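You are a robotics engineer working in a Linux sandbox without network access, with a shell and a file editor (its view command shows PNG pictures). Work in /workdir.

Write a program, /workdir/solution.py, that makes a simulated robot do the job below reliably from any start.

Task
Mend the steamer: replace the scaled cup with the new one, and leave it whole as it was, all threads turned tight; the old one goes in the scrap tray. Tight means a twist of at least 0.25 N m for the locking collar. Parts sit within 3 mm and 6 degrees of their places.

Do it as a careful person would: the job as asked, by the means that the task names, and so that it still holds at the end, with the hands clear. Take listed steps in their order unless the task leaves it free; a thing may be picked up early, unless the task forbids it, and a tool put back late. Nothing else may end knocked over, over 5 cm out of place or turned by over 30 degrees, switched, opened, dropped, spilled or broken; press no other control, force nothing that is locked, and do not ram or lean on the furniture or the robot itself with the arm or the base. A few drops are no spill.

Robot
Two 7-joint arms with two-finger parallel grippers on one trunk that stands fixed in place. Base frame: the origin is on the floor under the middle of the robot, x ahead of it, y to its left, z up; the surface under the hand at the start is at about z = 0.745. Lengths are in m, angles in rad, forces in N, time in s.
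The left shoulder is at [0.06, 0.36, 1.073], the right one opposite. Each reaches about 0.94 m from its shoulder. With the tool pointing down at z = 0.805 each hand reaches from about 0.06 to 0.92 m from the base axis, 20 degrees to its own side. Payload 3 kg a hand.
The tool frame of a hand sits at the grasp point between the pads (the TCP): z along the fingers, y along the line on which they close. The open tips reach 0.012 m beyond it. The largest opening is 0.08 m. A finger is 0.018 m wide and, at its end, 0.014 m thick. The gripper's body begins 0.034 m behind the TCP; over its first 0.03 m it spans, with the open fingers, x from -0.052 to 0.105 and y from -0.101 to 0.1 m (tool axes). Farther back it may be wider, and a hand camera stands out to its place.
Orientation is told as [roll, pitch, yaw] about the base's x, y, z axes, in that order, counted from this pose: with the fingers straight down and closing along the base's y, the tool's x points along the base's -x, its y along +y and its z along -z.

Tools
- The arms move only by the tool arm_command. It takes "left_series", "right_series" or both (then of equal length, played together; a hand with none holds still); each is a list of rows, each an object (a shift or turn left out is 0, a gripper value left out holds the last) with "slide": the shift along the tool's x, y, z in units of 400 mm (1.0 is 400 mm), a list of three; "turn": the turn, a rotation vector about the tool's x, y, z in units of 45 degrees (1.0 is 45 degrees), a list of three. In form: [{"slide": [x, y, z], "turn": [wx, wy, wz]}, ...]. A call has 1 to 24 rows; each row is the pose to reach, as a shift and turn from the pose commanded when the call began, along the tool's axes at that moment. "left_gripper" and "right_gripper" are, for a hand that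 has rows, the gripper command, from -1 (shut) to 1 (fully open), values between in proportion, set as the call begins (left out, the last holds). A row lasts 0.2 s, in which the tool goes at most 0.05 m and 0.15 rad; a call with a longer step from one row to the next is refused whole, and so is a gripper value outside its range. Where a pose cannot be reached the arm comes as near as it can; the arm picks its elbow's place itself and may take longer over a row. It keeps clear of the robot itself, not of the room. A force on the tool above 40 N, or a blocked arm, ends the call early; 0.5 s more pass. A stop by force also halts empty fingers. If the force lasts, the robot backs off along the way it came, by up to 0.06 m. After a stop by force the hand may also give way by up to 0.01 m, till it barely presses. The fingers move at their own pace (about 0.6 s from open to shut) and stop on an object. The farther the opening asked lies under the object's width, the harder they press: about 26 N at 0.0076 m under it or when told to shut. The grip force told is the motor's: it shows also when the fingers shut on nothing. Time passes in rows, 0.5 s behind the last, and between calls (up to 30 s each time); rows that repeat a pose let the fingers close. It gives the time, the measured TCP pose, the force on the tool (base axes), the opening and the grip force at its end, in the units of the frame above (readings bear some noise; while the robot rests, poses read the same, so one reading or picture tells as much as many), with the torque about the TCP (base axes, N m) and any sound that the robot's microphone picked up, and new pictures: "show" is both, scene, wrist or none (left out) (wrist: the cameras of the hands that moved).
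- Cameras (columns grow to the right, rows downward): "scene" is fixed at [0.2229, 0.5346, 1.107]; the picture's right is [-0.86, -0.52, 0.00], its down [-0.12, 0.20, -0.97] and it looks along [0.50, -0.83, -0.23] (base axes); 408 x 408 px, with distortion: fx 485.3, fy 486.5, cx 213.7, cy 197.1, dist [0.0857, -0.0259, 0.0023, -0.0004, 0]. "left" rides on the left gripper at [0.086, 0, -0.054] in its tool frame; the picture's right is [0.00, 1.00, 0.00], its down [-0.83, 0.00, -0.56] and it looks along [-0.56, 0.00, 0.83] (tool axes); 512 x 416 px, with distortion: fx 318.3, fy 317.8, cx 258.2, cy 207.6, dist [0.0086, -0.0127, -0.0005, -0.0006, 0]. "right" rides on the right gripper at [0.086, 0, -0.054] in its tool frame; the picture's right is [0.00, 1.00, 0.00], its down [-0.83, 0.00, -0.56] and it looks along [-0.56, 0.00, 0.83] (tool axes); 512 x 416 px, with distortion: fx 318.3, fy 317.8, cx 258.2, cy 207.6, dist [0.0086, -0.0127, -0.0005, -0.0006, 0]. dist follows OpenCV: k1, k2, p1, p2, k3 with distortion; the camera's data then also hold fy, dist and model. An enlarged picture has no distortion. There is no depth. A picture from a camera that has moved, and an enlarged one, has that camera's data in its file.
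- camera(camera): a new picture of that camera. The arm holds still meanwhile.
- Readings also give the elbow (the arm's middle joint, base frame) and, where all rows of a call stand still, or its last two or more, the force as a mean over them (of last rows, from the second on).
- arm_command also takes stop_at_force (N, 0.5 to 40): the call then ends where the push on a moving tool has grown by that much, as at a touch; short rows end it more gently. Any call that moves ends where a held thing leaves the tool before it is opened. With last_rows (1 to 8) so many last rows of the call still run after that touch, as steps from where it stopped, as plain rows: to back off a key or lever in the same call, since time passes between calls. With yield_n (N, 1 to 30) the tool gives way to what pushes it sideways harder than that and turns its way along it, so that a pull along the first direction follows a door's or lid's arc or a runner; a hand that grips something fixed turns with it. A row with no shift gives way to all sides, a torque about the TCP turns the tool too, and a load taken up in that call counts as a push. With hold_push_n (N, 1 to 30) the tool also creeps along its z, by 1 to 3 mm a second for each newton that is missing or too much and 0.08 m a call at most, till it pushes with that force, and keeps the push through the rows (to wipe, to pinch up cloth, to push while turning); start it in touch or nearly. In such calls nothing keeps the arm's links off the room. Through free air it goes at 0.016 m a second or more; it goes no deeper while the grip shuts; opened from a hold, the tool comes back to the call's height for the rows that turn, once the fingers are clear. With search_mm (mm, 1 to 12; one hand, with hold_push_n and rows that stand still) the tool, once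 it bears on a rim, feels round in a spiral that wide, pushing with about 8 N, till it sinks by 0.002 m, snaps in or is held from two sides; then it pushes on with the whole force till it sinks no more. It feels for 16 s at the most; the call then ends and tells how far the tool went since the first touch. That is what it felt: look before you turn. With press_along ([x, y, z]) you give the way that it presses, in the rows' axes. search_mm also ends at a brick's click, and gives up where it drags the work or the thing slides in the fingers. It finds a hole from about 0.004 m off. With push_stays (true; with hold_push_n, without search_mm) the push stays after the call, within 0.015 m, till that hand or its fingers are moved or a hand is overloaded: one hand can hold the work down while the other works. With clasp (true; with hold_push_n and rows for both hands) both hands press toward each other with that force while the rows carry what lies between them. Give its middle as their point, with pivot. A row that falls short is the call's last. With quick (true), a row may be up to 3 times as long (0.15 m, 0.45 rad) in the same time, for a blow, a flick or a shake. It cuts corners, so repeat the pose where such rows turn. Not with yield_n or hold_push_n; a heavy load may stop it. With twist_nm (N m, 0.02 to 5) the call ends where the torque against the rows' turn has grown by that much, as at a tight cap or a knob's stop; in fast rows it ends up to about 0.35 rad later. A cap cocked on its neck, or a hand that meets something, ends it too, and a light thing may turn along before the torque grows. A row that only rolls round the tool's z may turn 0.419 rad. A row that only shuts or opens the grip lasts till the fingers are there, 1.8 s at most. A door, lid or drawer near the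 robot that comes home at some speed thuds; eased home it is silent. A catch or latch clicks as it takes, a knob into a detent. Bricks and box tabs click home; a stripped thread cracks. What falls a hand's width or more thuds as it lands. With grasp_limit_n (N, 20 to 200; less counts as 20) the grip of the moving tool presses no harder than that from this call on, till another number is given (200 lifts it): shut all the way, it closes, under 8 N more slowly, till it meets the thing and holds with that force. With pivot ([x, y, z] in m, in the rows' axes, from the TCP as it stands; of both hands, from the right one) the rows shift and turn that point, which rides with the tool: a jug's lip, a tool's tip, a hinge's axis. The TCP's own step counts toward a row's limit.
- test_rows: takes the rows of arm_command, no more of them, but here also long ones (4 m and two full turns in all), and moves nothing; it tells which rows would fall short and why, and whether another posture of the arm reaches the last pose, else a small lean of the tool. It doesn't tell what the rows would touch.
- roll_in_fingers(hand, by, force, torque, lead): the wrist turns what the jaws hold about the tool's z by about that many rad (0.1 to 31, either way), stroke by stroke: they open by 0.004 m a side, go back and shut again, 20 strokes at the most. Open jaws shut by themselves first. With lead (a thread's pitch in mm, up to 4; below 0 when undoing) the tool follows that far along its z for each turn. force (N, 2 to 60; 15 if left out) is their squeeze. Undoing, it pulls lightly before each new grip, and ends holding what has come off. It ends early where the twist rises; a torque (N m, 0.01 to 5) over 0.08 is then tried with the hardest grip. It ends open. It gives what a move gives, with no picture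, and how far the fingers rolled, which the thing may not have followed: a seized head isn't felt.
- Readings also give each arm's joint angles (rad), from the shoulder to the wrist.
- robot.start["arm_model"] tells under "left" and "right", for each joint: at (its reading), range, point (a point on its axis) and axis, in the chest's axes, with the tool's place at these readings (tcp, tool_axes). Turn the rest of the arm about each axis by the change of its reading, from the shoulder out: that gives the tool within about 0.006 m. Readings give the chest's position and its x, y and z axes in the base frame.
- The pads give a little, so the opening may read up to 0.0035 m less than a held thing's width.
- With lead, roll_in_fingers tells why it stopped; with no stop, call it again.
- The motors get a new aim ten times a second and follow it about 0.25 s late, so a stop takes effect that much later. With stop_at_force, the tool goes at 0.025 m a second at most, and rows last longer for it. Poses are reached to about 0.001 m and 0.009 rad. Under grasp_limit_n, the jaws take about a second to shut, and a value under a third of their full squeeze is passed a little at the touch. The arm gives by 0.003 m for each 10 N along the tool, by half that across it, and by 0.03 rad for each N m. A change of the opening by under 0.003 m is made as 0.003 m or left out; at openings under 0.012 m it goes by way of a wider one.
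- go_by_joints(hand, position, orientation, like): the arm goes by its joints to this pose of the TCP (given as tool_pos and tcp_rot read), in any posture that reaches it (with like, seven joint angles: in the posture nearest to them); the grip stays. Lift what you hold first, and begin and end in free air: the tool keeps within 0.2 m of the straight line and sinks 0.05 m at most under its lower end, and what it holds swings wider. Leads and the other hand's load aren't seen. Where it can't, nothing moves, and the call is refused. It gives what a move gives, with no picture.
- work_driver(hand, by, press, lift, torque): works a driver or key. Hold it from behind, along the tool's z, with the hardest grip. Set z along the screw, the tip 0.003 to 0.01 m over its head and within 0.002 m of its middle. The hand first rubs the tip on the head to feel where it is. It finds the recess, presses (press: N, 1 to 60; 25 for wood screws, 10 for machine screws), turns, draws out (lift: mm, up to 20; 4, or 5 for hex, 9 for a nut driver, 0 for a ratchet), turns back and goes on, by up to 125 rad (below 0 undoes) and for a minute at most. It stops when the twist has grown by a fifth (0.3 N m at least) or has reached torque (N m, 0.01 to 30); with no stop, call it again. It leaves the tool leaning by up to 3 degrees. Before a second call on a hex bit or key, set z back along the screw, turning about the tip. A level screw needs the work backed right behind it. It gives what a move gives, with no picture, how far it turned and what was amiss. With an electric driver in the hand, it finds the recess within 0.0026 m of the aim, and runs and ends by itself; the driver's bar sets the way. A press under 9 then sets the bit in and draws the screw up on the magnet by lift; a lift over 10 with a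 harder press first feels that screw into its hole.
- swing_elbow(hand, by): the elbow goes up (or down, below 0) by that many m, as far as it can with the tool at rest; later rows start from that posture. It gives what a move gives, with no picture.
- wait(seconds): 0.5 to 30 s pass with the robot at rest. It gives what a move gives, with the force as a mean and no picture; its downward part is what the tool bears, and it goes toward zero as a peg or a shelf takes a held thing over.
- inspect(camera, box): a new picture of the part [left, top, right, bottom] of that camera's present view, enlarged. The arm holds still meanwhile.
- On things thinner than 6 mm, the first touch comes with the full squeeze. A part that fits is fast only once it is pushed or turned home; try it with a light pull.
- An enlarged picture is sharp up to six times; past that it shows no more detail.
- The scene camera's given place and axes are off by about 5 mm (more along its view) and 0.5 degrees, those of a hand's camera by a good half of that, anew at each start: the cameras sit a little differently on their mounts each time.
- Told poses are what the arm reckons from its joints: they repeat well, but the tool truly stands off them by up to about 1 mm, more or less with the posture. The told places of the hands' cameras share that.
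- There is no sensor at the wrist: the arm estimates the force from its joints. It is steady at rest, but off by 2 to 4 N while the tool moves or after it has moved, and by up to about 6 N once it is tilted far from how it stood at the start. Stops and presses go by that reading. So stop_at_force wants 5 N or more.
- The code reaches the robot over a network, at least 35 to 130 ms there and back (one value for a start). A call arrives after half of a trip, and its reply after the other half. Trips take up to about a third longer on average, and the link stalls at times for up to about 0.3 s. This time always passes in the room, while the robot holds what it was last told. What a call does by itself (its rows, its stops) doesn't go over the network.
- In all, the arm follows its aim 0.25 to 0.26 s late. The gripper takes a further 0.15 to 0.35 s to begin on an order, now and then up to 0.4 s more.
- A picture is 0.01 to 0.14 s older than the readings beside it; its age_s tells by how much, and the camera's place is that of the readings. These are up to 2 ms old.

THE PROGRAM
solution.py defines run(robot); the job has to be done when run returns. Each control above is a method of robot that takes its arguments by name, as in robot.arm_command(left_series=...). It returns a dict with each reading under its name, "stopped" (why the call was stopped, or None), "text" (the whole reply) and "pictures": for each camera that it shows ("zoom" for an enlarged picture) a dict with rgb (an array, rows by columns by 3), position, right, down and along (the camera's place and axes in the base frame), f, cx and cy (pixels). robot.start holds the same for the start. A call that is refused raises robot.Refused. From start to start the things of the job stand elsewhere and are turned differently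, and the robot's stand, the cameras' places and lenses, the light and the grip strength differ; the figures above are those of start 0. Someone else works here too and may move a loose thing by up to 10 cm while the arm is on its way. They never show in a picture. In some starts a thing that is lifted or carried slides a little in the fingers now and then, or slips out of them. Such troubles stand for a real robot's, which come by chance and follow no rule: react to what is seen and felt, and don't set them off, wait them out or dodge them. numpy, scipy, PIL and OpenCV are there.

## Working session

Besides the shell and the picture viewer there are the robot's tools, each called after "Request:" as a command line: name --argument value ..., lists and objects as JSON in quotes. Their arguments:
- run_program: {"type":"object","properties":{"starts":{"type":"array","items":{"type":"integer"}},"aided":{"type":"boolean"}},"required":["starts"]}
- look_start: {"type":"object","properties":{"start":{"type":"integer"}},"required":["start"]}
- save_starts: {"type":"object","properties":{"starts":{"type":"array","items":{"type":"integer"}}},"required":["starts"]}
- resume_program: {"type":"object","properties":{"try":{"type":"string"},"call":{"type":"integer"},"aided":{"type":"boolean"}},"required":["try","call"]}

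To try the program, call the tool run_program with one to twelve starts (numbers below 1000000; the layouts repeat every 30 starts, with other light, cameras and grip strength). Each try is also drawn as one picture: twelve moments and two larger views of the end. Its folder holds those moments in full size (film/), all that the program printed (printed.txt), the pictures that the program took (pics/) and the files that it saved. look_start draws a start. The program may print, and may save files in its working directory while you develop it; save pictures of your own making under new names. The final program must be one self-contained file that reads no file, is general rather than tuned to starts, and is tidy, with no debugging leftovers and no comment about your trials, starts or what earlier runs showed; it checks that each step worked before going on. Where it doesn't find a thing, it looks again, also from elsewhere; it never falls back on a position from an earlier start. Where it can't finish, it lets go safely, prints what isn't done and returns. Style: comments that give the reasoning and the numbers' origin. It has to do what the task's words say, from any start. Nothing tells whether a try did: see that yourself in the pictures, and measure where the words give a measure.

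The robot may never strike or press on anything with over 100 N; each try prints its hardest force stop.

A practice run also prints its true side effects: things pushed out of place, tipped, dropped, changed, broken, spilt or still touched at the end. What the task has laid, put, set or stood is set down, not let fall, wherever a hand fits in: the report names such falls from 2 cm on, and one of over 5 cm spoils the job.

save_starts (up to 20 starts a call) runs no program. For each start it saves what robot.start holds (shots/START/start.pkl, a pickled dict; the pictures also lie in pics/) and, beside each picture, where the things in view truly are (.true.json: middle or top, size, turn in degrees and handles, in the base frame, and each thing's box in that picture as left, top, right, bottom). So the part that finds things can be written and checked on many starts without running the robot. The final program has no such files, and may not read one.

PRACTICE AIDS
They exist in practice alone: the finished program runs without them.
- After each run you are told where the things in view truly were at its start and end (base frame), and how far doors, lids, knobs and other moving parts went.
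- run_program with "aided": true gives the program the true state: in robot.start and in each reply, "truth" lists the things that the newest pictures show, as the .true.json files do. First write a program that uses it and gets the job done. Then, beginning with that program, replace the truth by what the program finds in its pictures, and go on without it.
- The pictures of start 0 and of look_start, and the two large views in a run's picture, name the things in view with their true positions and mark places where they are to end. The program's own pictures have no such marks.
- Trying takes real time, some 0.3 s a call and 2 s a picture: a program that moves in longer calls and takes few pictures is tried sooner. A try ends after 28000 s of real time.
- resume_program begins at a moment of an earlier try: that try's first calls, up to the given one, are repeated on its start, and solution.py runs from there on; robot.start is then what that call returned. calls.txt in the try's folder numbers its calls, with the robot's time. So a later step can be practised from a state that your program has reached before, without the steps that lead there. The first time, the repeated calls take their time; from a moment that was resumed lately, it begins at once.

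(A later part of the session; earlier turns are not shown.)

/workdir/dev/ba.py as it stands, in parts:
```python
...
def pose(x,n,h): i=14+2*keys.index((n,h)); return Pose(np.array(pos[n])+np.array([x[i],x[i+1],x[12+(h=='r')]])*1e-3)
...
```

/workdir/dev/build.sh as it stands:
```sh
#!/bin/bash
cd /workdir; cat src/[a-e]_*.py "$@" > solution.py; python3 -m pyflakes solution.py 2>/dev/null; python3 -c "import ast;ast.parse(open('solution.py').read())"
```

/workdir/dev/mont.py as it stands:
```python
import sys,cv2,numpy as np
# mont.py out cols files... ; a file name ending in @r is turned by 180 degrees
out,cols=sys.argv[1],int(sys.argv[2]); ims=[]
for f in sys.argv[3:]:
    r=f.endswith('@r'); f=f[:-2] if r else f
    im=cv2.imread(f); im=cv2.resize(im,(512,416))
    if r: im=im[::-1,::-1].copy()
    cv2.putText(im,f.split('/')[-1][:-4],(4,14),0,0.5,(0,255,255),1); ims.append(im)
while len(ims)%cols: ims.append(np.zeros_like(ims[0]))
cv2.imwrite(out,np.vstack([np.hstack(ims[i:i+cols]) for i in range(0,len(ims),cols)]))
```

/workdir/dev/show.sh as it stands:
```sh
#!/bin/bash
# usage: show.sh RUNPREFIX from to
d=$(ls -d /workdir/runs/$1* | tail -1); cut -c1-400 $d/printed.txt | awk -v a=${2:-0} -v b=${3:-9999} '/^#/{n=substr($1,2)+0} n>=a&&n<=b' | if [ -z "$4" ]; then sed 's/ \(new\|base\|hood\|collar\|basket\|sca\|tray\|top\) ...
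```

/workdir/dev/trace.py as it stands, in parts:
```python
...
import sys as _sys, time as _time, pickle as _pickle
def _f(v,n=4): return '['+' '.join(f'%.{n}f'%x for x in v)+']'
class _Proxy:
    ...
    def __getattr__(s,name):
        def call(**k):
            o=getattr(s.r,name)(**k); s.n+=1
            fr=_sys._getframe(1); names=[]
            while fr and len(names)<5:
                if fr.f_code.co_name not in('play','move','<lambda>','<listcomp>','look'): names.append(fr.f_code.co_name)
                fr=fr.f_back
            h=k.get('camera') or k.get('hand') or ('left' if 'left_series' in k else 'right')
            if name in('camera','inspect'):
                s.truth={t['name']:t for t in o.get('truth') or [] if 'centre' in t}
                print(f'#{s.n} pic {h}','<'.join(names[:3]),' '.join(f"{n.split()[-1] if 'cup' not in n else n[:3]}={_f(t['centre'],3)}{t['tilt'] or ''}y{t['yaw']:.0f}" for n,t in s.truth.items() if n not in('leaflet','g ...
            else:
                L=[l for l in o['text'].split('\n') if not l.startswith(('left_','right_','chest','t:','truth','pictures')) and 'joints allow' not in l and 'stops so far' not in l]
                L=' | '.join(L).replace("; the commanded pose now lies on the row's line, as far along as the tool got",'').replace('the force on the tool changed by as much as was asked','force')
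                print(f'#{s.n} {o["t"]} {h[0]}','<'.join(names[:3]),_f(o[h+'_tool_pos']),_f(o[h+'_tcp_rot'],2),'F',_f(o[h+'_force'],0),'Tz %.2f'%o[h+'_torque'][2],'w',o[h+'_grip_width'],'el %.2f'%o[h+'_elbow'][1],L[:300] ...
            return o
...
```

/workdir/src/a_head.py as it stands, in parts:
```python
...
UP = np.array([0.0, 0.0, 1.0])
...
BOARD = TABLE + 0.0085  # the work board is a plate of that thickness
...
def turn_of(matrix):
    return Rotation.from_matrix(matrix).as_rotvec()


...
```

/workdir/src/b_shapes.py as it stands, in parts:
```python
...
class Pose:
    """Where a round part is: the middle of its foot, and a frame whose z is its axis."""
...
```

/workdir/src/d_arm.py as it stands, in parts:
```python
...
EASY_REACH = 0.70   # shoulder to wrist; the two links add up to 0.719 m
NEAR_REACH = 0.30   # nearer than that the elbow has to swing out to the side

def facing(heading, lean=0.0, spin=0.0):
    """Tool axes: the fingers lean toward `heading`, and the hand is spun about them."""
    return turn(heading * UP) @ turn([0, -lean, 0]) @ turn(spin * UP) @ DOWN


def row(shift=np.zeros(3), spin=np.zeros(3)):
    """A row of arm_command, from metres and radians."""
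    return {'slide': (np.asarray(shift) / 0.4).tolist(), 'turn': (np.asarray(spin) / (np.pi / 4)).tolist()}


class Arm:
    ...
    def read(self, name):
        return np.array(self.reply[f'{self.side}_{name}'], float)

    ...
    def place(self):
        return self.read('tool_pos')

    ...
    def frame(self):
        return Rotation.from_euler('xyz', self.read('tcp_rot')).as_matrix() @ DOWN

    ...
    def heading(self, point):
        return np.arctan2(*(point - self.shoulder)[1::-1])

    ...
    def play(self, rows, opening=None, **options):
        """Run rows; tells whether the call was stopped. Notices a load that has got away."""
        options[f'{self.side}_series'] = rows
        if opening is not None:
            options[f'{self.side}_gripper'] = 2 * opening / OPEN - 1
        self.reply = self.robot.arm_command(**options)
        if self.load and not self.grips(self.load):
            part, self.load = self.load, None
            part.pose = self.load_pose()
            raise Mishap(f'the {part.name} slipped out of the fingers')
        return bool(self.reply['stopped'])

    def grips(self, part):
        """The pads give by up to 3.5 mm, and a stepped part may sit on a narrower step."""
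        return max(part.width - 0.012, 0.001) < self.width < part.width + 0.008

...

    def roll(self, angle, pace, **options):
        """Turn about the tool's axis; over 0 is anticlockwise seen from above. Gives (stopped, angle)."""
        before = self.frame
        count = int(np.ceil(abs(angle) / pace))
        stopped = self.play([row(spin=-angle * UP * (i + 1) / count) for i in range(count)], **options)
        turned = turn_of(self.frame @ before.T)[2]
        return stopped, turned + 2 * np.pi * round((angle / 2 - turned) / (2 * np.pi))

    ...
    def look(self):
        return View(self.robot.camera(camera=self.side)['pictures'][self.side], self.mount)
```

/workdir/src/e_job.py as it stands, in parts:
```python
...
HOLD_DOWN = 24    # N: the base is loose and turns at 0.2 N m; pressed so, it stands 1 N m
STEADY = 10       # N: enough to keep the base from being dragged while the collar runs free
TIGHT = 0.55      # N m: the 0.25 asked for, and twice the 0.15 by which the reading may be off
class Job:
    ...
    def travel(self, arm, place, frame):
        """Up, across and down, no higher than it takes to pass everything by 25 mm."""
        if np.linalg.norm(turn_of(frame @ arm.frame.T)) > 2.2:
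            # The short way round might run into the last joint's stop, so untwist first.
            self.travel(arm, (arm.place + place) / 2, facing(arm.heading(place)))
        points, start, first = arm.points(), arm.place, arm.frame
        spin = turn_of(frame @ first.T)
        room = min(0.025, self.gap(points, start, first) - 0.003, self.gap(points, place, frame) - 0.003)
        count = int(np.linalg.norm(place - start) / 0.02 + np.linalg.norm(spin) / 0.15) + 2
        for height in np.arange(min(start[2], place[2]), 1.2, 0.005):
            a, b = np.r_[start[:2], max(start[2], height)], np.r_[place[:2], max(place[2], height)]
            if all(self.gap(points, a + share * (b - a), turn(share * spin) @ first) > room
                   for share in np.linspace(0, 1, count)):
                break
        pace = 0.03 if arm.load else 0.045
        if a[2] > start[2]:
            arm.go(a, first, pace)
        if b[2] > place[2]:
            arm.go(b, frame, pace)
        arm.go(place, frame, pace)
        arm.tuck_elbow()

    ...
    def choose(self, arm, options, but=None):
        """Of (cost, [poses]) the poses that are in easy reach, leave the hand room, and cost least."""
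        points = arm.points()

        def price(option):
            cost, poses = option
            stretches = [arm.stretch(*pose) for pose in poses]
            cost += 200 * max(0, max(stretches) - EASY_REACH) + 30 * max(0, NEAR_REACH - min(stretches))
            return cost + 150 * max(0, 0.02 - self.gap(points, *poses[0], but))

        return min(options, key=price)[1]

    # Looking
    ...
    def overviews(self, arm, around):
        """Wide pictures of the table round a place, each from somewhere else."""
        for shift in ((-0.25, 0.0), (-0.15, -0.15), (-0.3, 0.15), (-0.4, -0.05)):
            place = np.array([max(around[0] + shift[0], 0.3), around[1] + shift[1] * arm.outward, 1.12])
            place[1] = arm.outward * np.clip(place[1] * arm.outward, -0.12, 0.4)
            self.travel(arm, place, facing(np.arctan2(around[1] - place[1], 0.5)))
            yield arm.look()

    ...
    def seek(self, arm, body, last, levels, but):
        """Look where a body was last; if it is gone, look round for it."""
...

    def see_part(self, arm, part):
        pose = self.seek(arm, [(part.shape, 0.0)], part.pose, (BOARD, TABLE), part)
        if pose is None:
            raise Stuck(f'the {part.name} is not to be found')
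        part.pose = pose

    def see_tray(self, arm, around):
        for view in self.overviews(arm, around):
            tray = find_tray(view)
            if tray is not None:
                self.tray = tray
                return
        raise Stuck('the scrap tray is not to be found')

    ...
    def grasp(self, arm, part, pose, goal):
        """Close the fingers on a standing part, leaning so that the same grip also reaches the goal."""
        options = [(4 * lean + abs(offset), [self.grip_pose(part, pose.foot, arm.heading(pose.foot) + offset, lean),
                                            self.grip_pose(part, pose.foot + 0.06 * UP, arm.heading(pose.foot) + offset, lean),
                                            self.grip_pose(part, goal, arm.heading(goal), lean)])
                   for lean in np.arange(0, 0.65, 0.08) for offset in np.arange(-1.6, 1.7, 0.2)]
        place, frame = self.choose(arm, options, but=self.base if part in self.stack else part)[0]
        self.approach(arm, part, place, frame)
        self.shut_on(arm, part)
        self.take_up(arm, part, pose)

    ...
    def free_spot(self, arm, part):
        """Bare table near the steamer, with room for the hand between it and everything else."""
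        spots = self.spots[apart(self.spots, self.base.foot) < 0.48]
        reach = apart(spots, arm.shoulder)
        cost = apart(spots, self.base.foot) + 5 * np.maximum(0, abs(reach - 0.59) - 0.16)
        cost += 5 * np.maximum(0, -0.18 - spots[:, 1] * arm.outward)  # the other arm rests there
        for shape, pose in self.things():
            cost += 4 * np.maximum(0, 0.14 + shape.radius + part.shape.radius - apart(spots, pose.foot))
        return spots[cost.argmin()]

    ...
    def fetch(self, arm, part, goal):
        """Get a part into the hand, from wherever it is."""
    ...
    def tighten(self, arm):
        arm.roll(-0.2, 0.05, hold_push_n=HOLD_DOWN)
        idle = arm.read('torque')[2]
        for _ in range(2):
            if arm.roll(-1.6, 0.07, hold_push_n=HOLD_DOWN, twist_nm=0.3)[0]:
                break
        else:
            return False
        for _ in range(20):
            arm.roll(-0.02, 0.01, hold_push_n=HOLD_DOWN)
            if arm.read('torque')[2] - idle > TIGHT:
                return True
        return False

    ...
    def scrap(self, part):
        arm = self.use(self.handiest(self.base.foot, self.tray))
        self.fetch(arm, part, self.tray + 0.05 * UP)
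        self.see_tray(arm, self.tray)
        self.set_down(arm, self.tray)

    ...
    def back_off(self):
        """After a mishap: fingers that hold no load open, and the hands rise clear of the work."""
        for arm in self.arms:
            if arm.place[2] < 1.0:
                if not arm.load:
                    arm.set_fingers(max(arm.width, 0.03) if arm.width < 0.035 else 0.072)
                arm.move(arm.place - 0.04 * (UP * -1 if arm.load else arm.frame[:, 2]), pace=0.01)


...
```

```bash
cd /workdir; python3 - <<'E'
p='src/d_arm.py'; s=open(p).read()
s=s.replace("NEAR_REACH = 0.30","NEAR_REACH = 0.24")
s=s.replace('''    def roll(self, angle''','''    def reaches(self, place, frame):
        """Whether the arm can get there by way of a point above it, clear of the robot itself."""
        spin = turn_of(self.frame.T @ frame)
        rows = [row((point - self.place) @ self.frame, spin) for point in (place + 0.05 * UP, place)]
        return 'fall short' not in self.robot.test_rows(**{f'{self.side}_series': rows})['text']

    def roll(self, angle''')
open(p,'w').write(s)
p='src/e_job.py'; s=open(p).read()
s=s.replace('''        """Up, across and down, no higher than it takes to pass everything by 25 mm."""
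        if np.linalg.norm(turn_of(frame @ arm.frame.T)) > 2.2:
            # The short way round might run into the last joint's stop, so untwist first.
            self.travel(arm, (arm.place + place) / 2, facing(arm.heading(place)))
        points,''','''        if np.linalg.norm(turn_of(frame @ arm.frame.T)) > 2.2 and not arm.load:
            # The short way round might run into the last joint's stop, so untwist on the way.
            middle = np.r_[(arm.place + place)[:2] / 2, max(arm.place[2], place[2], 1.03)]
            self.hop(arm, middle, facing(arm.heading(middle)))
        self.hop(arm, place, frame)

    def hop(self, arm, place, frame):
        """Up, across and down, no higher than it takes to pass everything by 25 mm."""
        points,''')
s=s.replace('''        return min(options, key=price)[1]
''','''        ranked = [poses for _, poses in sorted(options, key=price)]
        return next((poses for poses in ranked[:20] if arm.reaches(*poses[0])), ranked[0])
''')
s=s.replace("np.arange(-1.6, 1.7, 0.2)","TURNS")
s=s.replace("STEADY = 10 ","TURNS = np.arange(-1.4, 1.1, 0.2)  # of the hand from its arm's heading; the hood's pinch adds a quarter turn\nSTEADY = 10 ")
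s=s.replace("abs(reach - 0.59) - 0.16","abs(reach - 0.62) - 0.13")
s=s.replace('''        for _ in range(20):
            arm.roll(-0.02, 0.01, hold_push_n=HOLD_DOWN)''','''        for _ in range(40):
            arm.roll(-0.012, 0.006, hold_push_n=HOLD_DOWN)''')
open(p,'w').write(s)
p='dev/trace.py'; s=open(p).read()
s=s.replace("            if name in('camera','inspect'):","            if name=='test_rows':\n                if 'short' in o['text']: print(f'#{s.n} test',o['text'][:150])\n            elif name in('camera','inspect'):")
open(p,'w').write(s)
E
dev/build.sh dev/trace.py
```

```text
(no output)
```

Request:
run_program --starts '[12,1,6,15]' --aided true

```text
start 12: the program ran to its end; ended at 416 s after 273 calls; force stops 0; side effects: none; picture: runs/028_start12/film.png
truly, at the start (base frame, m): new cup middle [0.635, 0.272, 0.781], turned -37.0 degrees; vent lid middle [0.66, 0.01, 0.872], turned -90.0 degrees; locking collar middle [0.66, 0.01, 0.866], turned -90.0 degrees; face hood middle [0.66, 0.01, 0.935], turned -90.0 degrees; scrap top [0.575, -0.265, 0.758], turned -90.0 degrees; scrap tray middle [0.575, -0.265, 0.765], turned -90.0 degrees; steamer base middle [0.66, 0.01, 0.796], turned -90.0 degrees; leaflet middle [0.915, -0.09, 0.878], turned -89.0 degrees; grey work board middle [0.64, -0.01, 0.749], turned -90.0 degrees
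truly, at the end (base frame, m): vent lid middle [0.663, 0.008, 0.872], turned -92.0 degrees; locking collar middle [0.663, 0.008, 0.866], turned -55.0 degrees; face hood middle [0.663, 0.008, 0.935], turned -93.0 degrees; scaled cup middle [0.576, -0.263, 0.785], turned -110.0 degrees; scrap top [0.576, -0.265, 0.758], turned -90.0 degrees
[0.3546 0.0280 0.9761] [-0.47 -0.00 0.73] F [1 0 -2] Tz 0.05 w 0.0035 el 0.32 
#255 388.2 l go<hop<travel [0.6178 0.0358 0.9917] [-0.48 -0.00 1.04] F [0 1 -1] Tz -0.03 w 0.0035 el 0.33 
#256 pic left line_up<put_on<put_in new=[0.663 0.009 0.826]y-61 collar=[0.663 0.009 0.866]y-55 hood=[0.662 0.009 0.964]4y-94 sca=[0.576 -0.263 0.785]y-110 base=[0.663 0.009 0.796]y-93 tray=[0.576 -0.265 0.765]y-90
       find_held 0.61 [0.6603 0.0105 0.9174] tilt 2.0  shift [-0.5 1.8 0.4]
       fit 0.87 [0.6630 0.0085 0.7534]
#257 389.4 l go<hop<travel [0.6184 0.0358 0.9845] [-0.51 0.01 1.05] F [-2 1 1] Tz -0.01 w 0.0035 el 0.33 
#258 390.6 l put_on<put_in<run [0.6187 0.0352 0.9777] [-0.51 0.01 1.05] F [1 1 -1] Tz -0.12 w 0.0035 el 0.32 
#259 391.8 l lower<put_on<put_in [0.6188 0.0357 0.9703] [-0.51 0.01 1.05] F [0 2 -2] Tz -0.04 w 0.0035 el 0.32 stopped in row 4 (left hand): force
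#260 393.3 l lower<put_on<put_in [0.6186 0.0356 0.9631] [-0.51 0.01 1.05] F [0 2 -1] Tz 0.05 w 0.0035 el 0.31 stopped in row 5 (left hand): force
#261 394.5 l set_fingers<let_go<put_on [0.6186 0.0356 0.9631] [-0.51 0.01 1.05] F [-1 1 -1] Tz 0.04 w 0.0295 el 0.31 
#262 396.0 l go<let_go<put_on [0.5987 0.0475 1.0040] [-0.51 0.01 1.05] F [1 2 -1] Tz -0.27 w 0.0295 el 0.32 
press the hood home
#264 397.1 l go<hop<travel [0.5983 0.0470 1.0132] [-0.51 0.01 1.05] F [0 2 2] Tz -0.13 w 0.0295 el 0.32 
#265 400.4 l go<hop<travel [0.6633 0.0088 1.0137] [0.00 -0.00 -0.53] F [-0 0 1] Tz 0.02 w 0.0295 el 0.31 
#266 401.4 l go<hop<travel [0.6629 0.0087 1.0030] [0.00 -0.00 -0.53] F [-0 -1 1] Tz 0.07 w 0.0295 el 0.31 
#267 402.8 l tuck_elbow<hop<travel [0.6629 0.0084 1.0033] [0.00 -0.00 -0.53] F [-1 0 2] Tz 0.07 w 0.0295 el 0.27 left hand out of reach, approached as far as the arm can: row 1
#268 404.1 l set_fingers<press_hood<run [0.6629 0.0086 1.0033] [0.00 -0.00 -0.53] F [-1 1 2] Tz 0.06 w 0.0695 el 0.27 
#269 406.7 l press_hood<run<run [0.6637 0.0083 0.9688] [0.00 -0.00 -0.53] F [2 1 1] Tz 0.00 w 0.069 el 0.26 stopped in row 10 (left hand): force
#270 409.3 l press<press_hood<run [0.6647 0.0075 0.9653] [0.00 -0.01 -0.53] F [-5 4 24] Tz 0.08 w 0.0685 el 0.26 heard: snap
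#271 411.0 l press<press_hood<run [0.6640 0.0078 0.9657] [0.00 -0.01 -0.53] F [3 -1 2] Tz 0.10 w 0.068 el 0.26 
#272 412.6 l go<press_hood<run [0.6622 0.0087 1.0024] [0.00 -0.00 -0.53] F [-1 1 2] Tz -0.06 w 0.0695 el 0.27 
clear the hands
#273 415.9 l go<hop<travel [0.3399 0.3803 1.1425] [0.00 -0.00 0.00] F [-1 0 0] Tz -0.03 w 0.0695 el 0.36

start 1: the program ran to its end; ended at 420 s after 269 calls; force stops 0; side effects: none; picture: runs/028_start1/film.png
truly, at the start (base frame, m): new cup middle [0.818, 0.026, 0.781], turned 142.0 degrees; vent lid middle [0.81, -0.09, 0.872], turned -90.0 degrees; locking collar middle [0.81, -0.09, 0.866], turned -90.0 degrees; face hood middle [0.81, -0.09, 0.935], turned -90.0 degrees; scrap top [0.725, -0.365, 0.758], turned -90.0 degrees; scrap tray middle [0.725, -0.365, 0.765], turned -90.0 degrees
truly, at the end (base frame, m): new cup middle [0.813, -0.089, 0.826], turned 134.0 degrees; vent lid middle [0.814, -0.089, 0.872], turned -90.0 degrees; locking collar middle [0.813, -0.089, 0.866], turned -47.0 degrees; face hood middle [0.813, -0.089, 0.935], turned -92.0 degrees; scaled cup middle [0.724, -0.362, 0.785], turned -110.0 degrees; scrap top [0.726, -0.364, 0.758], turned -90.0 degrees
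-0.47 -0.00 2.22] F [0 0 -1] Tz 0.03 w 0.0024 el -0.32 
#251 391.7 r go<hop<travel [0.7628 -0.1062 0.9931] [-0.48 -0.00 1.92] F [0 -1 -1] Tz 0.05 w 0.0024 el -0.34 
#252 pic right line_up<put_on<put_in new=[0.813 -0.089 0.826]y134 collar=[0.813 -0.089 0.866]y-47 hood=[0.813 -0.089 0.966]3y-93 base=[0.813 -0.089 0.796]y-90 tray=[0.726 -0.364 0.765]y-90
       find_held 0.47 [0.8106 -0.0893 0.9202] tilt 1.5  shift [0.5 0.9 0.0]
       fit 0.89 [0.8128 -0.0883 0.7526]
#253 393.1 r go<hop<travel [0.7642 -0.1069 0.9826] [-0.49 -0.02 1.92] F [-0 -1 -1] Tz 0.18 w 0.0024 el -0.34 
#254 394.2 r tuck_elbow<hop<travel [0.7644 -0.1068 0.9825] [-0.49 -0.02 1.92] F [0 1 -1] Tz 0.09 w 0.0024 el -0.32 right hand out of reach, approached as far as the arm can: row 1
#255 395.4 r put_on<put_in<run [0.7643 -0.1068 0.9761] [-0.49 -0.02 1.92] F [-1 -0 -1] Tz 0.13 w 0.0024 el -0.32 
#256 397.1 r lower<put_on<put_in [0.7646 -0.1078 0.9631] [-0.50 -0.02 1.93] F [-2 -0 1] Tz 0.22 w 0.0024 el -0.32 stopped in row 5 (right hand): force
#257 398.4 r lower<put_on<put_in [0.7635 -0.1078 0.9615] [-0.51 -0.01 1.93] F [-1 1 0] Tz 0.11 w 0.0024 el -0.32 stopped in row 3 (right hand): force
#258 399.6 r set_fingers<let_go<put_on [0.7636 -0.1078 0.9614] [-0.51 -0.01 1.93] F [0 1 0] Tz 0.06 w 0.0294 el -0.32 
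#259 401.2 r go<let_go<put_on [0.7422 -0.1168 1.0024] [-0.51 -0.01 1.93] F [0 1 0] Tz 0.03 w 0.0294 el -0.33 
press the hood home
#261 402.3 r go<hop<travel [0.7423 -0.1165 1.0129] [-0.51 -0.01 1.93] F [1 0 -0] Tz 0.24 w 0.0294 el -0.33 
#262 405.7 r go<hop<travel [0.8131 -0.0883 1.0120] [0.00 -0.15 0.34] F [-0 -0 -1] Tz 0.05 w 0.0294 el -0.26 
#263 406.7 r go<hop<travel [0.8132 -0.0883 1.0029] [0.00 -0.15 0.34] F [2 -1 -2] Tz -0.09 w 0.0294 el -0.26 
#264 407.9 r set_fingers<press_hood<run [0.8132 -0.0883 1.0029] [0.00 -0.15 0.34] F [2 -1 -2] Tz -0.08 w 0.0696 el -0.26 
#265 410.4 r press_hood<run<run [0.8127 -0.0884 0.9685] [0.00 -0.15 0.34] F [1 -0 0] Tz 0.08 w 0.0693 el -0.26 stopped in row 10 (right hand): force
#266 413.0 r press<press_hood<run [0.8139 -0.0884 0.9638] [0.01 -0.17 0.35] F [-4 -2 24] Tz -0.05 w 0.0686 el -0.26 heard: snap
#267 414.8 r press<press_hood<run [0.8138 -0.0885 0.9640] [0.01 -0.15 0.35] F [0 -0 1] Tz -0.02 w 0.0679 el -0.26 
#268 416.4 r go<press_hood<run [0.8120 -0.0877 1.0013] [0.00 -0.15 0.34] F [0 -1 -0] Tz 0.11 w 0.0696 el -0.26 
clear the hands
#269 419.8 r go<hop<travel [0.3396 -0.3812 1.1416] [0.00 -0.00 0.01] F [-0 0 -1] Tz 0.00 w 0.0696 el -0.39

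start 6: the program ran to its end; ended at 199 s after 119 calls; force stops 0; side effects: st cup old is still touched; picture: runs/028_start6/film.png
truly, at the start (base frame, m): new cup middle [0.85, 0.25, 0.781], turned -178.0 degrees; vent lid middle [0.81, 0.11, 0.872], turned -90.0 degrees; locking collar middle [0.81, 0.11, 0.866], turned -90.0 degrees; face hood middle [0.81, 0.11, 0.935], turned -90.0 degrees; scrap top [0.725, -0.165, 0.758], turned -90.0 degrees; scrap tray middle [0.725, -0.165, 0.765], turned -90.0 degrees
truly, at the end (base frame, m): new cup middle [0.85, 0.25, 0.781], turned -178.0 degrees; herb basket middle [0.58, 0.398, 0.759], turned -62.0 degrees; vent lid middle [0.58, 0.398, 0.78], turned -62.0 degrees; locking collar middle [0.479, -0.06, 0.781], turned -82.0 degrees; face hood middle [0.55, 0.167, 0.789], turned -91.0 degrees; scaled cup middle [0.312, -0.119, 1.093], turned -73.0 degrees; scrap top [0.725, -0.165, 0.758], turned -90.0 degrees
9] [0.00 -0.33 -0.33] F [1 -0 -0] Tz -0.26 w 0.0716 el 0.13 
#105 181.2 l set_fingers<approach<grasp [0.8044 0.1119 0.8806] [0.00 -0.33 -0.33] F [1 -0 -0] Tz -0.26 w 0.0716 el 0.13 
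#106 pic left approach<grasp<fetch new=[0.850 0.250 0.781]y-178 collar=[0.479 -0.060 0.781]y-82 hood=[0.550 0.167 0.789]y-91 sca=[0.812 0.108 0.826]y-85 base=[0.812 0.108 0.796]y-86 tray=[0.725 -0.165 0.765]y-90
       fit 0.77 [0.8127 0.1090 0.7528]
#107 183.4 l approach<grasp<fetch [0.8121 0.1083 0.8538] [0.00 -0.33 -0.33] F [1 1 1] Tz -0.24 w 0.0716 el 0.14 
#108 185.1 l set_fingers<shut_on<grasp [0.8126 0.1082 0.8542] [0.00 -0.32 -0.32] F [0 1 2] Tz -0.06 w 0.0512 el 0.14 
#109 187.4 l go<lift_off<fetch [0.8124 0.1086 0.9057] [0.00 -0.31 -0.32] F [1 -0 -3] Tz -0.21 w 0.0512 el 0.14 
#110 pic left lift_off<fetch<scrap new=[0.850 0.250 0.781]y-178 collar=[0.479 -0.060 0.781]y-82 hood=[0.550 0.167 0.789]y-91 sca=[0.812 0.108 0.878]1y-86 base=[0.812 0.108 0.796]y-86 tray=[0.725 -0.165 0.765]y-90
       find_held 0.71 [0.8134 0.1096 0.8498] tilt 0.5  shift [-1.1 0.6 -0.4]
       fit 0.85 [0.8128 0.1090 0.7526]
#111 191.8 l go<hop<travel [0.4708 -0.1191 1.1194] [-0.01 -0.01 -0.08] F [2 2 -1] Tz -0.17 w 0.0512 el 0.11 
#112 192.8 l go<hop<travel [0.4735 -0.1200 1.1200] [0.01 0.00 -0.08] F [1 2 -1] Tz -0.14 w 0.0512 el 0.11 
#113 pic left overviews<see_tray<scrap new=[0.850 0.250 0.781]y-178 collar=[0.479 -0.060 0.781]y-82 hood=[0.550 0.167 0.789]y-91 sca=[0.464 -0.120 1.093]19y-73 tray=[0.725 -0.165 0.765]y-90
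       find_tray None
#114 194.7 l go<hop<travel [0.5719 -0.1197 1.1202] [-0.00 0.00 -0.08] F [1 1 -0] Tz -0.17 w 0.0512 el 0.10 
#115 pic left overviews<see_tray<scrap new=[0.850 0.250 0.781]y-178 collar=[0.479 -0.060 0.781]y-82 hood=[0.550 0.167 0.789]y-91 sca=[0.562 -0.119 1.094]19y-73 tray=[0.725 -0.165 0.765]y-90
       find_tray None
#116 197.2 l go<hop<travel [0.4225 -0.0097 1.1198] [0.00 0.00 -0.28] F [-0 -0 -1] Tz -0.14 w 0.0512 el 0.15 
#117 pic left overviews<see_tray<scrap new=[0.850 0.250 0.781]y-178 collar=[0.479 -0.060 0.781]y-82 hood=[0.550 0.167 0.789]y-91 sca=[0.413 -0.007 1.093]19y-85
       find_tray None
#118 199.2 l go<hop<travel [0.3214 -0.1197 1.1195] [-0.00 0.00 -0.09] F [2 2 0] Tz -0.24 w 0.0512 el 0.15 
#119 pic left overviews<see_tray<scrap new=[0.850 0.250 0.781]y-178 collar=[0.479 -0.060 0.781]y-82 hood=[0.550 0.167 0.789]y-91 sca=[0.312 -0.119 1.093]18y-73
       find_tray None
Not done: scrap the scaled cup - the scrap tray is not to be found

start 15: the program crashed; ended at 210 s after 135 calls; force stops 0; side effects: none; picture: runs/028_start15/film.png
truly, at the start (base frame, m): new cup middle [0.684, 0.191, 0.781], turned -165.0 degrees; vent lid middle [0.76, -0.09, 0.872], turned -90.0 degrees; locking collar middle [0.76, -0.09, 0.866], turned -90.0 degrees; face hood middle [0.76, -0.09, 0.935], turned -90.0 degrees; scrap top [0.675, -0.365, 0.758], turned -90.0 degrees
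truly, at the end (base frame, m): new cup middle [0.685, 0.191, 0.781], turned -158.0 degrees; herb basket middle [0.529, -0.219, 0.759], turned -92.0 degrees; vent lid middle [0.529, -0.219, 0.78], turned -93.0 degrees; locking collar middle [0.378, 0.181, 0.781], turned -2.0 degrees; face hood middle [0.509, 0.0, 0.789], turned -73.0 degrees; scaled cup middle [0.675, -0.359, 0.785], turned -111.0 degrees; scrap top [0.675, -0.365, 0.758], turned -90.0 degrees; steamer base middle [0.761, -0.089, 0.796], turned -90.0 degrees; grey work board middle [0.74, -0.11, 0.749], turned -90.0 degrees
0.72] F [-1 -1 2] Tz 0.04 w 0.0413 el -0.18 stopped in row 4 (right hand): the held thing left the tool; the commanded pose is now the measured one
MISHAP the right arm was stopped: stopped in row 4 (right hand): the held thing left the tool; the commanded pose is now the measured one
#135 210.3 r back_off<run<run [0.6868 0.1899 0.9379] [-0.00 -0.32 0.72] F [-2 -0 1] Tz -0.06 w 0.0 el -0.18 
Traceback (most recent call last):
  File "solution.py", line 1078, in run
    step()
    ~~~~^^
  File "solution.py", line 1057, in <lambda>
    yield f'put on the {part.name}', lambda: self.put_in(part)
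                                             ~~~~~~~~~~~^^^^^^
  File "solution.py", line 1049, in put_in
    self.put_on(arm, part.seat, 0.004 if part is self.hood else 0.002)
    ~~~~~~~~~~~^^^^^^^^^^^^^^^^^^^^^^^^^^^^^^^^^^^^^^^^^^^^^^^^^^^^^^^
  File "solution.py", line 931, in put_on
    heading = self.line_up(arm)
  File "solution.py", line 916, in line_up
    self.travel(arm, place, frame)
    ~~~~~~~~~~~^^^^^^^^^^^^^^^^^^^
  File "solution.py", line 617, in travel
    self.hop(arm, place, frame)
    ~~~~~~~~^^^^^^^^^^^^^^^^^^^
  File "solution.py", line 632, in hop
    arm.go(a, first, pace)
    ~~~~~~^^^^^^^^^^^^^^^^
  File "solution.py", line 527, in go
    raise Mishap(f'the {self.side} arm was stopped: {self.reply["stopped"]}')
<run_path>.Mishap: the right arm was stopped: stopped in row 4 (right hand): the held thing left the tool; the commanded pose is now the measured one

During handling of the above exception, another exception occurred:

Traceback (most recent call last):
  File "solution.py", line 1127, in run
    _run(_Proxy(robot))
    ~~~~^^^^^^^^^^^^^^^
  File "solution.py", line 1082, in run
    job.back_off()
    ~~~~~~~~~~~~^^
  File "solution.py", line 1069, in back_off
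    arm.move(arm.place - 0.04 * (UP * -1 if arm.load else arm.frame[:, 2]), pace=0.01)
    ~~~~~~~~^^^^^^^^^^^^^^^^^^^^^^^^^^^^^^^^^^^^^^^^^^^^^^^^^^^^^^^^^^^^^^^^^^^^^^^^^^
  File "solution.py", line 515, in move
    stopped = self.play([row(share * shift, share * spin) for share in shares], **options)
  File "solution.py", line 498, in play
    raise Mishap(f'the {part.name} slipped out of the fingers')
<run_path>.Mishap: the new cup slipped out of the fingers
```

```bash
cd /workdir; dev/show.sh 028_start15 122 140 t | grep -v '^  File\|^    [a-z~^]' | cut -c1-260 | head -40; ls runs/028_start6/pics | tail -12; python3 dev/mont.py dev/m.png 2 $(ls runs/028_start6/pics/*left.png | tail -4)
```

```text
#122 193.7 r lower<set_down<scrap [0.6754 -0.3609 0.8107] [0.00 -0.01 -0.00] F [-1 -0 2] Tz 0.30 w 0.051 el -0.38 stopped in row 7 (right hand): force
#123 194.9 r set_fingers<let_go<set_down [0.6754 -0.3609 0.8106] [0.00 -0.01 -0.00] F [-1 -0 2] Tz 0.30 w 0.0721 el -0.38 
#124 196.0 r go<let_go<set_down [0.6756 -0.3609 0.8409] [0.00 -0.01 -0.00] F [-1 -1 0] Tz 0.04 w 0.0721 el -0.37 
put on the new cup
#125 199.3 r go<hop<travel [0.6697 0.1764 0.8847] [0.00 -0.15 0.72] F [1 0 0] Tz 0.09 w 0.0721 el -0.17 
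#126 pic right look_at<close_look<seek new=[0.684 0.191 0.781]y-165 collar=[0.378 0.181 0.781]y-2 hood=[0.509 0.000 0.789]y-73 base=[0.761 -0.089 0.796]y-90
       fit 0.74 [0.6864 0.1905 0.7522]
       fit 0.63 [0.6927 0.1937 0.7448]
#128 200.8 r go<hop<travel [0.6803 0.1838 0.8351] [-0.00 -0.32 0.72] F [-1 -1 0] Tz 0.15 w 0.0721 el -0.17 
#129 201.6 r set_fingers<approach<grasp [0.6803 0.1837 0.8349] [-0.00 -0.32 0.72] F [-1 -1 0] Tz 0.14 w 0.0721 el -0.17 
#130 pic right approach<grasp<fetch new=[0.684 0.191 0.781]y-165 collar=[0.378 0.181 0.781]y-2 hood=[0.509 0.000 0.789]y-73 base=[0.761 -0.089 0.796]y-90
       fit 0.74 [0.6868 0.1909 0.7523]
#131 203.7 r approach<grasp<fetch [0.6865 0.1901 0.8085] [-0.00 -0.32 0.72] F [-1 -2 0] Tz 0.18 w 0.0721 el -0.17 
#132 205.4 r set_fingers<shut_on<grasp [0.6864 0.1902 0.8087] [-0.00 -0.32 0.72] F [-1 -2 1] Tz 0.21 w 0.0513 el -0.17 
#133 207.0 r go<fetch<put_in [0.6865 0.1904 0.8387] [-0.00 -0.32 0.72] F [1 -1 0] Tz -0.01 w 0.0513 el -0.17 
#134 208.5 r go<hop<travel [0.6864 0.1901 0.8982] [-0.00 -0.32 0.72] F [-1 -1 2] Tz 0.04 w 0.0413 el -0.18 stopped in row 4 (right hand): the held thing left the tool; the commanded pose is now the measured one
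MISHAP the right arm was stopped: stopped in row 4 (right hand): the held thing left the tool; the commanded pose is now the measured one
#135 210.3 r back_off<run<run [0.6868 0.1899 0.9379] [-0.00 -0.32 0.72] F [-2 -0 1] Tz -0.06 w 0.0 el -0.18 
Traceback (most recent call last):
<run_path>.Mishap: the right arm was stopped: stopped in row 4 (right hand): the held thing left the tool; the commanded pose is now the measured one

During handling of the above exception, another exception occurred:

Traceback (most recent call last):
<run_path>.Mishap: the new cup slipped out of the fingers
130_left.json
130_left.png
134_left.json
134_left.png
138_left.json
138_left.png
140_left.json
140_left.png
142_left.json
142_left.png
144_left.json
144_left.png
```

View /workdir/dev/m.png

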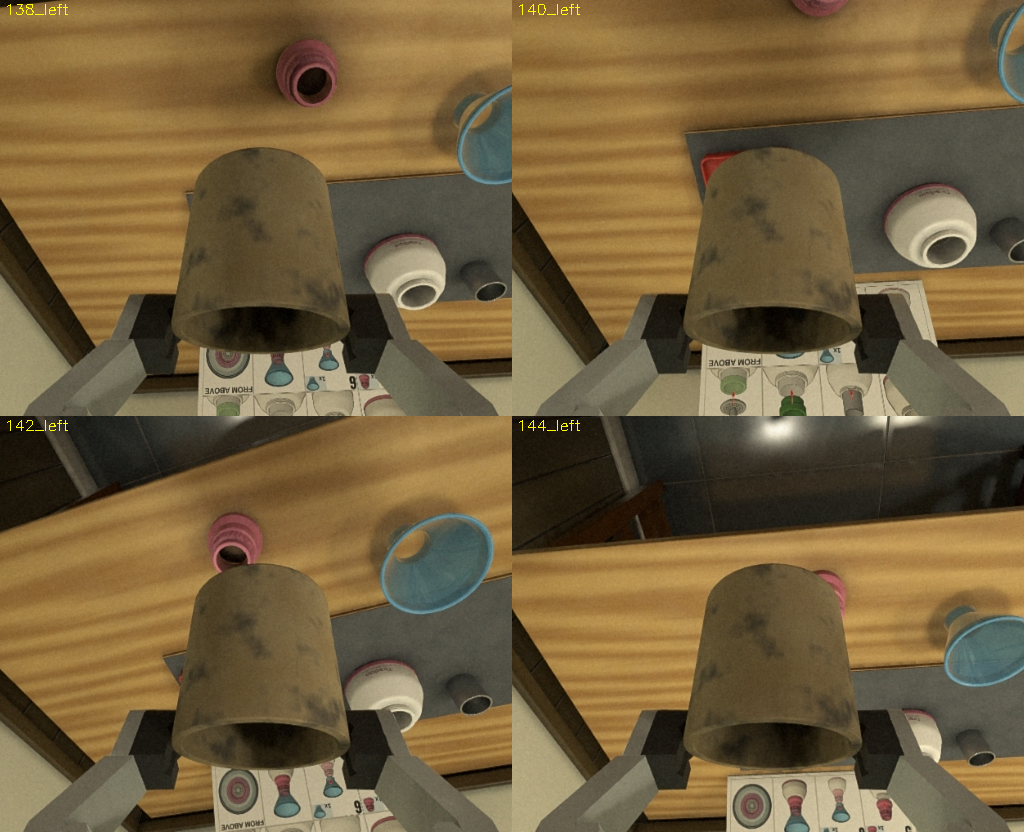

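```bash
cd /workdir; python3 - <<'E'
p='src/d_arm.py'; s=open(p).read()
s=s.replace("        if self.load and not self.grips(self.load):","        if self.load and (not self.grips(self.load) or 'left the tool' in (self.reply['stopped'] or '')):")
open(p,'w').write(s)
p='src/e_job.py'; s=open(p).read()
s=s.replace('''        self.fetch(arm, part, self.tray + 0.05 * UP)
        self.see_tray(arm, self.tray)
''','''        if not arm.load:
            self.see_tray(arm, self.tray)
        self.fetch(arm, part, self.tray + 0.05 * UP)
''')
s=s.replace("((-0.25, 0.0), (-0.15, -0.15), (-0.3, 0.15), (-0.4, -0.05))","((-0.12, 0.0), (-0.15, -0.15), (-0.3, 0.15), (-0.4, -0.05))")
s=s.replace("    def see_part(self, arm, part):\n        pose = self.seek(arm, [(part.shape, 0.0)], part.pose,","    def see_part(self, arm, part):\n        pose = self.seek(arm, [(part.shape, 0.0)], Pose([*part.pose.foot[:2], BOARD]),")
s=s.replace('''                job.back_off()
''','''                robot.wait(seconds=1.0)
                job.back_off()
                for arm in job.arms: arm.look()
''')
open(p,'w').write(s)
p='dev/trace.py'; s=open(p).read()
s=s.replace("def _f(v,n=4)","""import builtins as _b
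_log=open('trace.txt','w')
def print(*a):
    t=' '.join(str(x) for x in a); _b.print(t,file=_log,flush=True)
    if t.startswith(('MISHAP','Not','!')) or ' - ' in t[:60] or _LOUD: _b.print(f'[{_N[0]}]',t[:200])
_LOUD=False; _N=[0]
def _f(v,n=4)""")
s=s.replace("s.n+=1","s.n+=1; _N[0]=s.n")
s=s.replace("h=k.get('camera')","h=k.get('camera') or ('left' if name=='wait' else None)")
open(p,'w').write(s)
E
sed -i 's#$d/printed.txt#$(find $d -name trace.txt | head -1)#' dev/show.sh; dev/build.sh dev/trace.py
```

```text
(no output)
```

Request:
run_program --starts '[6,15,0,2,3,4]' --aided true

```text
start 6: the program crashed; ended at 377 s after 231 calls; force stops 0; side effects: st hood is still touched; picture: runs/029_start6/film.png
truly, at the start (base frame, m): new cup middle [0.85, 0.25, 0.781], turned -178.0 degrees; vent lid middle [0.81, 0.11, 0.872], turned -90.0 degrees; locking collar middle [0.81, 0.11, 0.866], turned -90.0 degrees; face hood middle [0.81, 0.11, 0.935], turned -90.0 degrees; scrap top [0.725, -0.165, 0.758], turned -90.0 degrees; scrap tray middle [0.725, -0.165, 0.765], turned -90.0 degrees
truly, at the end (base frame, m): vent lid middle [0.815, 0.106, 0.872], turned -81.0 degrees; locking collar middle [0.815, 0.106, 0.866], turned -45.0 degrees; face hood middle [0.68, 0.138, 0.964], turned -88.0 degrees; scaled cup middle [0.724, -0.162, 0.785], turned -105.0 degrees; scrap top [0.726, -0.165, 0.758], turned -90.0 degrees; steamer base middle [0.815, 0.106, 0.796], turned -83.0 degrees; grey work board middle [0.791, 0.09, 0.749], turned -90.0 degrees; scrap tray middle [0.726, -0.165, 0.765], turned -90.0 degrees
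[227] MISHAP the left arm cannot get to [0.76 0.12 0.99]
Traceback (most recent call last):
  File "solution.py", line 1136, in run
    _run(_Proxy(robot))
    ~~~~^^^^^^^^^^^^^^^
  File "solution.py", line 1079, in run
    step()
    ~~~~^^
  File "solution.py", line 1060, in <lambda>
    yield 'put on the face hood', lambda: self.put_in(self.hood)
                                          ~~~~~~~~~~~^^^^^^^^^^^
  File "solution.py", line 1045, in put_in
    arm = self.use(self.handiest(self.base.foot, part.pose.foot))
                                                 ^^^^^^^^^^^^^^
AttributeError: 'NoneType' object has no attribute 'foot'

start 15: the program ran to its end; ended at 226 s after 146 calls; force stops 0; side effects: none; picture: runs/029_start15/film.png
truly, at the start (base frame, m): new cup middle [0.684, 0.191, 0.781], turned -165.0 degrees; vent lid middle [0.76, -0.09, 0.872], turned -90.0 degrees; locking collar middle [0.76, -0.09, 0.866], turned -90.0 degrees; face hood middle [0.76, -0.09, 0.935], turned -90.0 degrees; scrap top [0.675, -0.365, 0.758], turned -90.0 degrees
truly, at the end (base frame, m): new cup middle [0.684, 0.191, 0.781], turned -165.0 degrees; herb basket middle [0.528, -0.218, 0.759], turned -94.0 degrees; vent lid middle [0.528, -0.218, 0.78], turned -96.0 degrees; locking collar middle [0.378, 0.18, 0.781], turned -6.0 degrees; face hood middle [0.509, -0.001, 0.789], turned -74.0 degrees; scaled cup middle [0.761, -0.089, 0.826], turned -91.0 degrees; leaflet middle [1.01, -0.205, 0.878], turned -88.0 degrees; steamer base middle [0.761, -0.089, 0.796], turned -90.0 degrees; grey work board middle [0.74, -0.11, 0.749], turned -90.0 degrees; scrap tray middle [0.675, -0.365, 0.765], turned -90.0 degrees
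[113] MISHAP the scaled cup slipped out of the fingers
[146] Not done: scrap the scaled cup - the scaled cup is not to be found

start 0: the program ran to its end; ended at 401 s after 250 calls; force stops 0; side effects: none; picture: runs/029_start0/film.png
truly, at the start (base frame, m): new cup middle [0.705, 0.125, 0.781], turned 137.0 degrees; locking collar middle [0.76, -0.09, 0.866], turned -90.0 degrees; face hood middle [0.76, -0.09, 0.935], turned -90.0 degrees; scrap top [0.675, -0.365, 0.758], turned -90.0 degrees; scrap tray middle [0.675, -0.365, 0.765], turned -90.0 degrees; steamer base middle [0.76, -0.09, 0.796], turned -90.0 degrees; grey work board middle [0.74, -0.11, 0.749], turned -90.0 degrees
truly, at the end (base frame, m): new cup middle [0.764, -0.089, 0.826], turned 120.0 degrees; locking collar middle [0.764, -0.088, 0.866], turned -44.0 degrees; face hood middle [0.764, -0.088, 0.935], turned -93.0 degrees; scaled cup middle [0.677, -0.362, 0.785], turned -112.0 degrees; scrap top [0.676, -0.365, 0.758], turned -90.0 degrees

start 2: the program ran to its end; ended at 223 s after 149 calls; force stops 0; side effects: none; picture: runs/029_start2/film.png
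truly, at the start (base frame, m): new cup middle [0.689, 0.251, 0.781], turned 165.0 degrees; vent lid middle [0.76, 0.11, 0.872], turned -90.0 degrees; locking collar middle [0.76, 0.11, 0.866], turned -90.0 degrees; face hood middle [0.76, 0.11, 0.935], turned -90.0 degrees; scrap top [0.675, -0.165, 0.758], turned -90.0 degrees; scrap tray middle [0.675, -0.165, 0.765], turned -90.0 degrees
truly, at the end (base frame, m): new cup middle [0.689, 0.251, 0.781], turned 165.0 degrees; herb basket middle [0.431, -0.12, 0.759], turned -122.0 degrees; vent lid middle [0.431, -0.12, 0.78], turned -122.0 degrees; face hood middle [0.493, 0.108, 0.789], turned -100.0 degrees; scaled cup middle [0.761, 0.109, 0.826], turned -88.0 degrees; scrap top [0.675, -0.165, 0.758], turned -90.0 degrees; leaflet middle [1.01, -0.01, 0.878], turned -90.0 degrees; scrap tray middle [0.675, -0.165, 0.765], turned -90.0 degrees; steamer base middle [0.761, 0.109, 0.796], turned -89.0 degrees; grey work board middle [0.74, 0.09, 0.749], turned -90.0 degrees
[113] MISHAP the scaled cup slipped out of the fingers
[128] MISHAP the left arm cannot get to [ 0.85 -0.11  0.87]
[144] MISHAP the left arm cannot get to [ 0.85 -0.11  0.87]
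[149] Not done: scrap the scaled cup

start 3: the program ran to its end; ended at 413 s after 270 calls; force stops 0; side effects: none; picture: runs/029_start3/film.png
truly, at the start (base frame, m): new cup middle [0.714, 0.036, 0.781], turned 124.0 degrees; vent lid middle [0.66, -0.09, 0.872], turned -90.0 degrees; locking collar middle [0.66, -0.09, 0.866], turned -90.0 degrees; face hood middle [0.66, -0.09, 0.935], turned -90.0 degrees; scrap top [0.575, -0.365, 0.758], turned -90.0 degrees; herb cup middle [0.39, 0.77, 0.774], turned -90.0 degrees; lifting handle middle [0.39, 0.852, 0.781], turned -90.0 degrees
truly, at the end (base frame, m): new cup middle [0.663, -0.088, 0.826], turned 159.0 degrees; vent lid middle [0.664, -0.088, 0.872], turned -90.0 degrees; locking collar middle [0.664, -0.088, 0.866], turned -49.0 degrees; face hood middle [0.664, -0.088, 0.935], turned -88.0 degrees; scaled cup middle [0.576, -0.36, 0.785], turned -113.0 degrees; scrap top [0.576, -0.364, 0.758], turned -90.0 degrees

start 4: the program crashed; ended at 394 s after 248 calls; force stops 0; side effects: st hood is still touched; picture: runs/029_start4/film.png
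truly, at the start (base frame, m): new cup middle [0.702, 0.187, 0.781], turned -80.0 degrees; vent lid middle [0.71, -0.04, 0.872], turned -90.0 degrees; locking collar middle [0.71, -0.04, 0.866], turned -90.0 degrees; face hood middle [0.71, -0.04, 0.935], turned -90.0 degrees; scrap top [0.625, -0.315, 0.758], turned -90.0 degrees; scrap tray middle [0.625, -0.315, 0.765], turned -90.0 degrees
truly, at the end (base frame, m): vent lid middle [0.714, -0.038, 0.872], turned -92.0 degrees; locking collar middle [0.714, -0.039, 0.866], turned -51.0 degrees; face hood middle [0.713, -0.038, 1.006], turned -87.0 degrees; scaled cup middle [0.627, -0.311, 0.785], turned -108.0 degrees; steamer base middle [0.714, -0.039, 0.796], turned -90.0 degrees; grey work board middle [0.691, -0.059, 0.749], turned -90.0 degrees; leaflet middle [0.962, -0.158, 0.878], turned -89.0 degrees; scrap tray middle [0.626, -0.314, 0.765], turned -90.0 degrees
[244] MISHAP the face hood is not seen in the fingers
Traceback (most recent call last):
  File "solution.py", line 1136, in run
    _run(_Proxy(robot))
    ~~~~^^^^^^^^^^^^^^^
  File "solution.py", line 1079, in run
    step()
    ~~~~^^
  File "solution.py", line 1060, in <lambda>
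    yield 'put on the face hood', lambda: self.put_in(self.hood)
                                          ~~~~~~~~~~~^^^^^^^^^^^
  File "solution.py", line 1045, in put_in
    arm = self.use(self.handiest(self.base.foot, part.pose.foot))
                                                 ^^^^^^^^^^^^^^
AttributeError: 'NoneType' object has no attribute 'foot'
```

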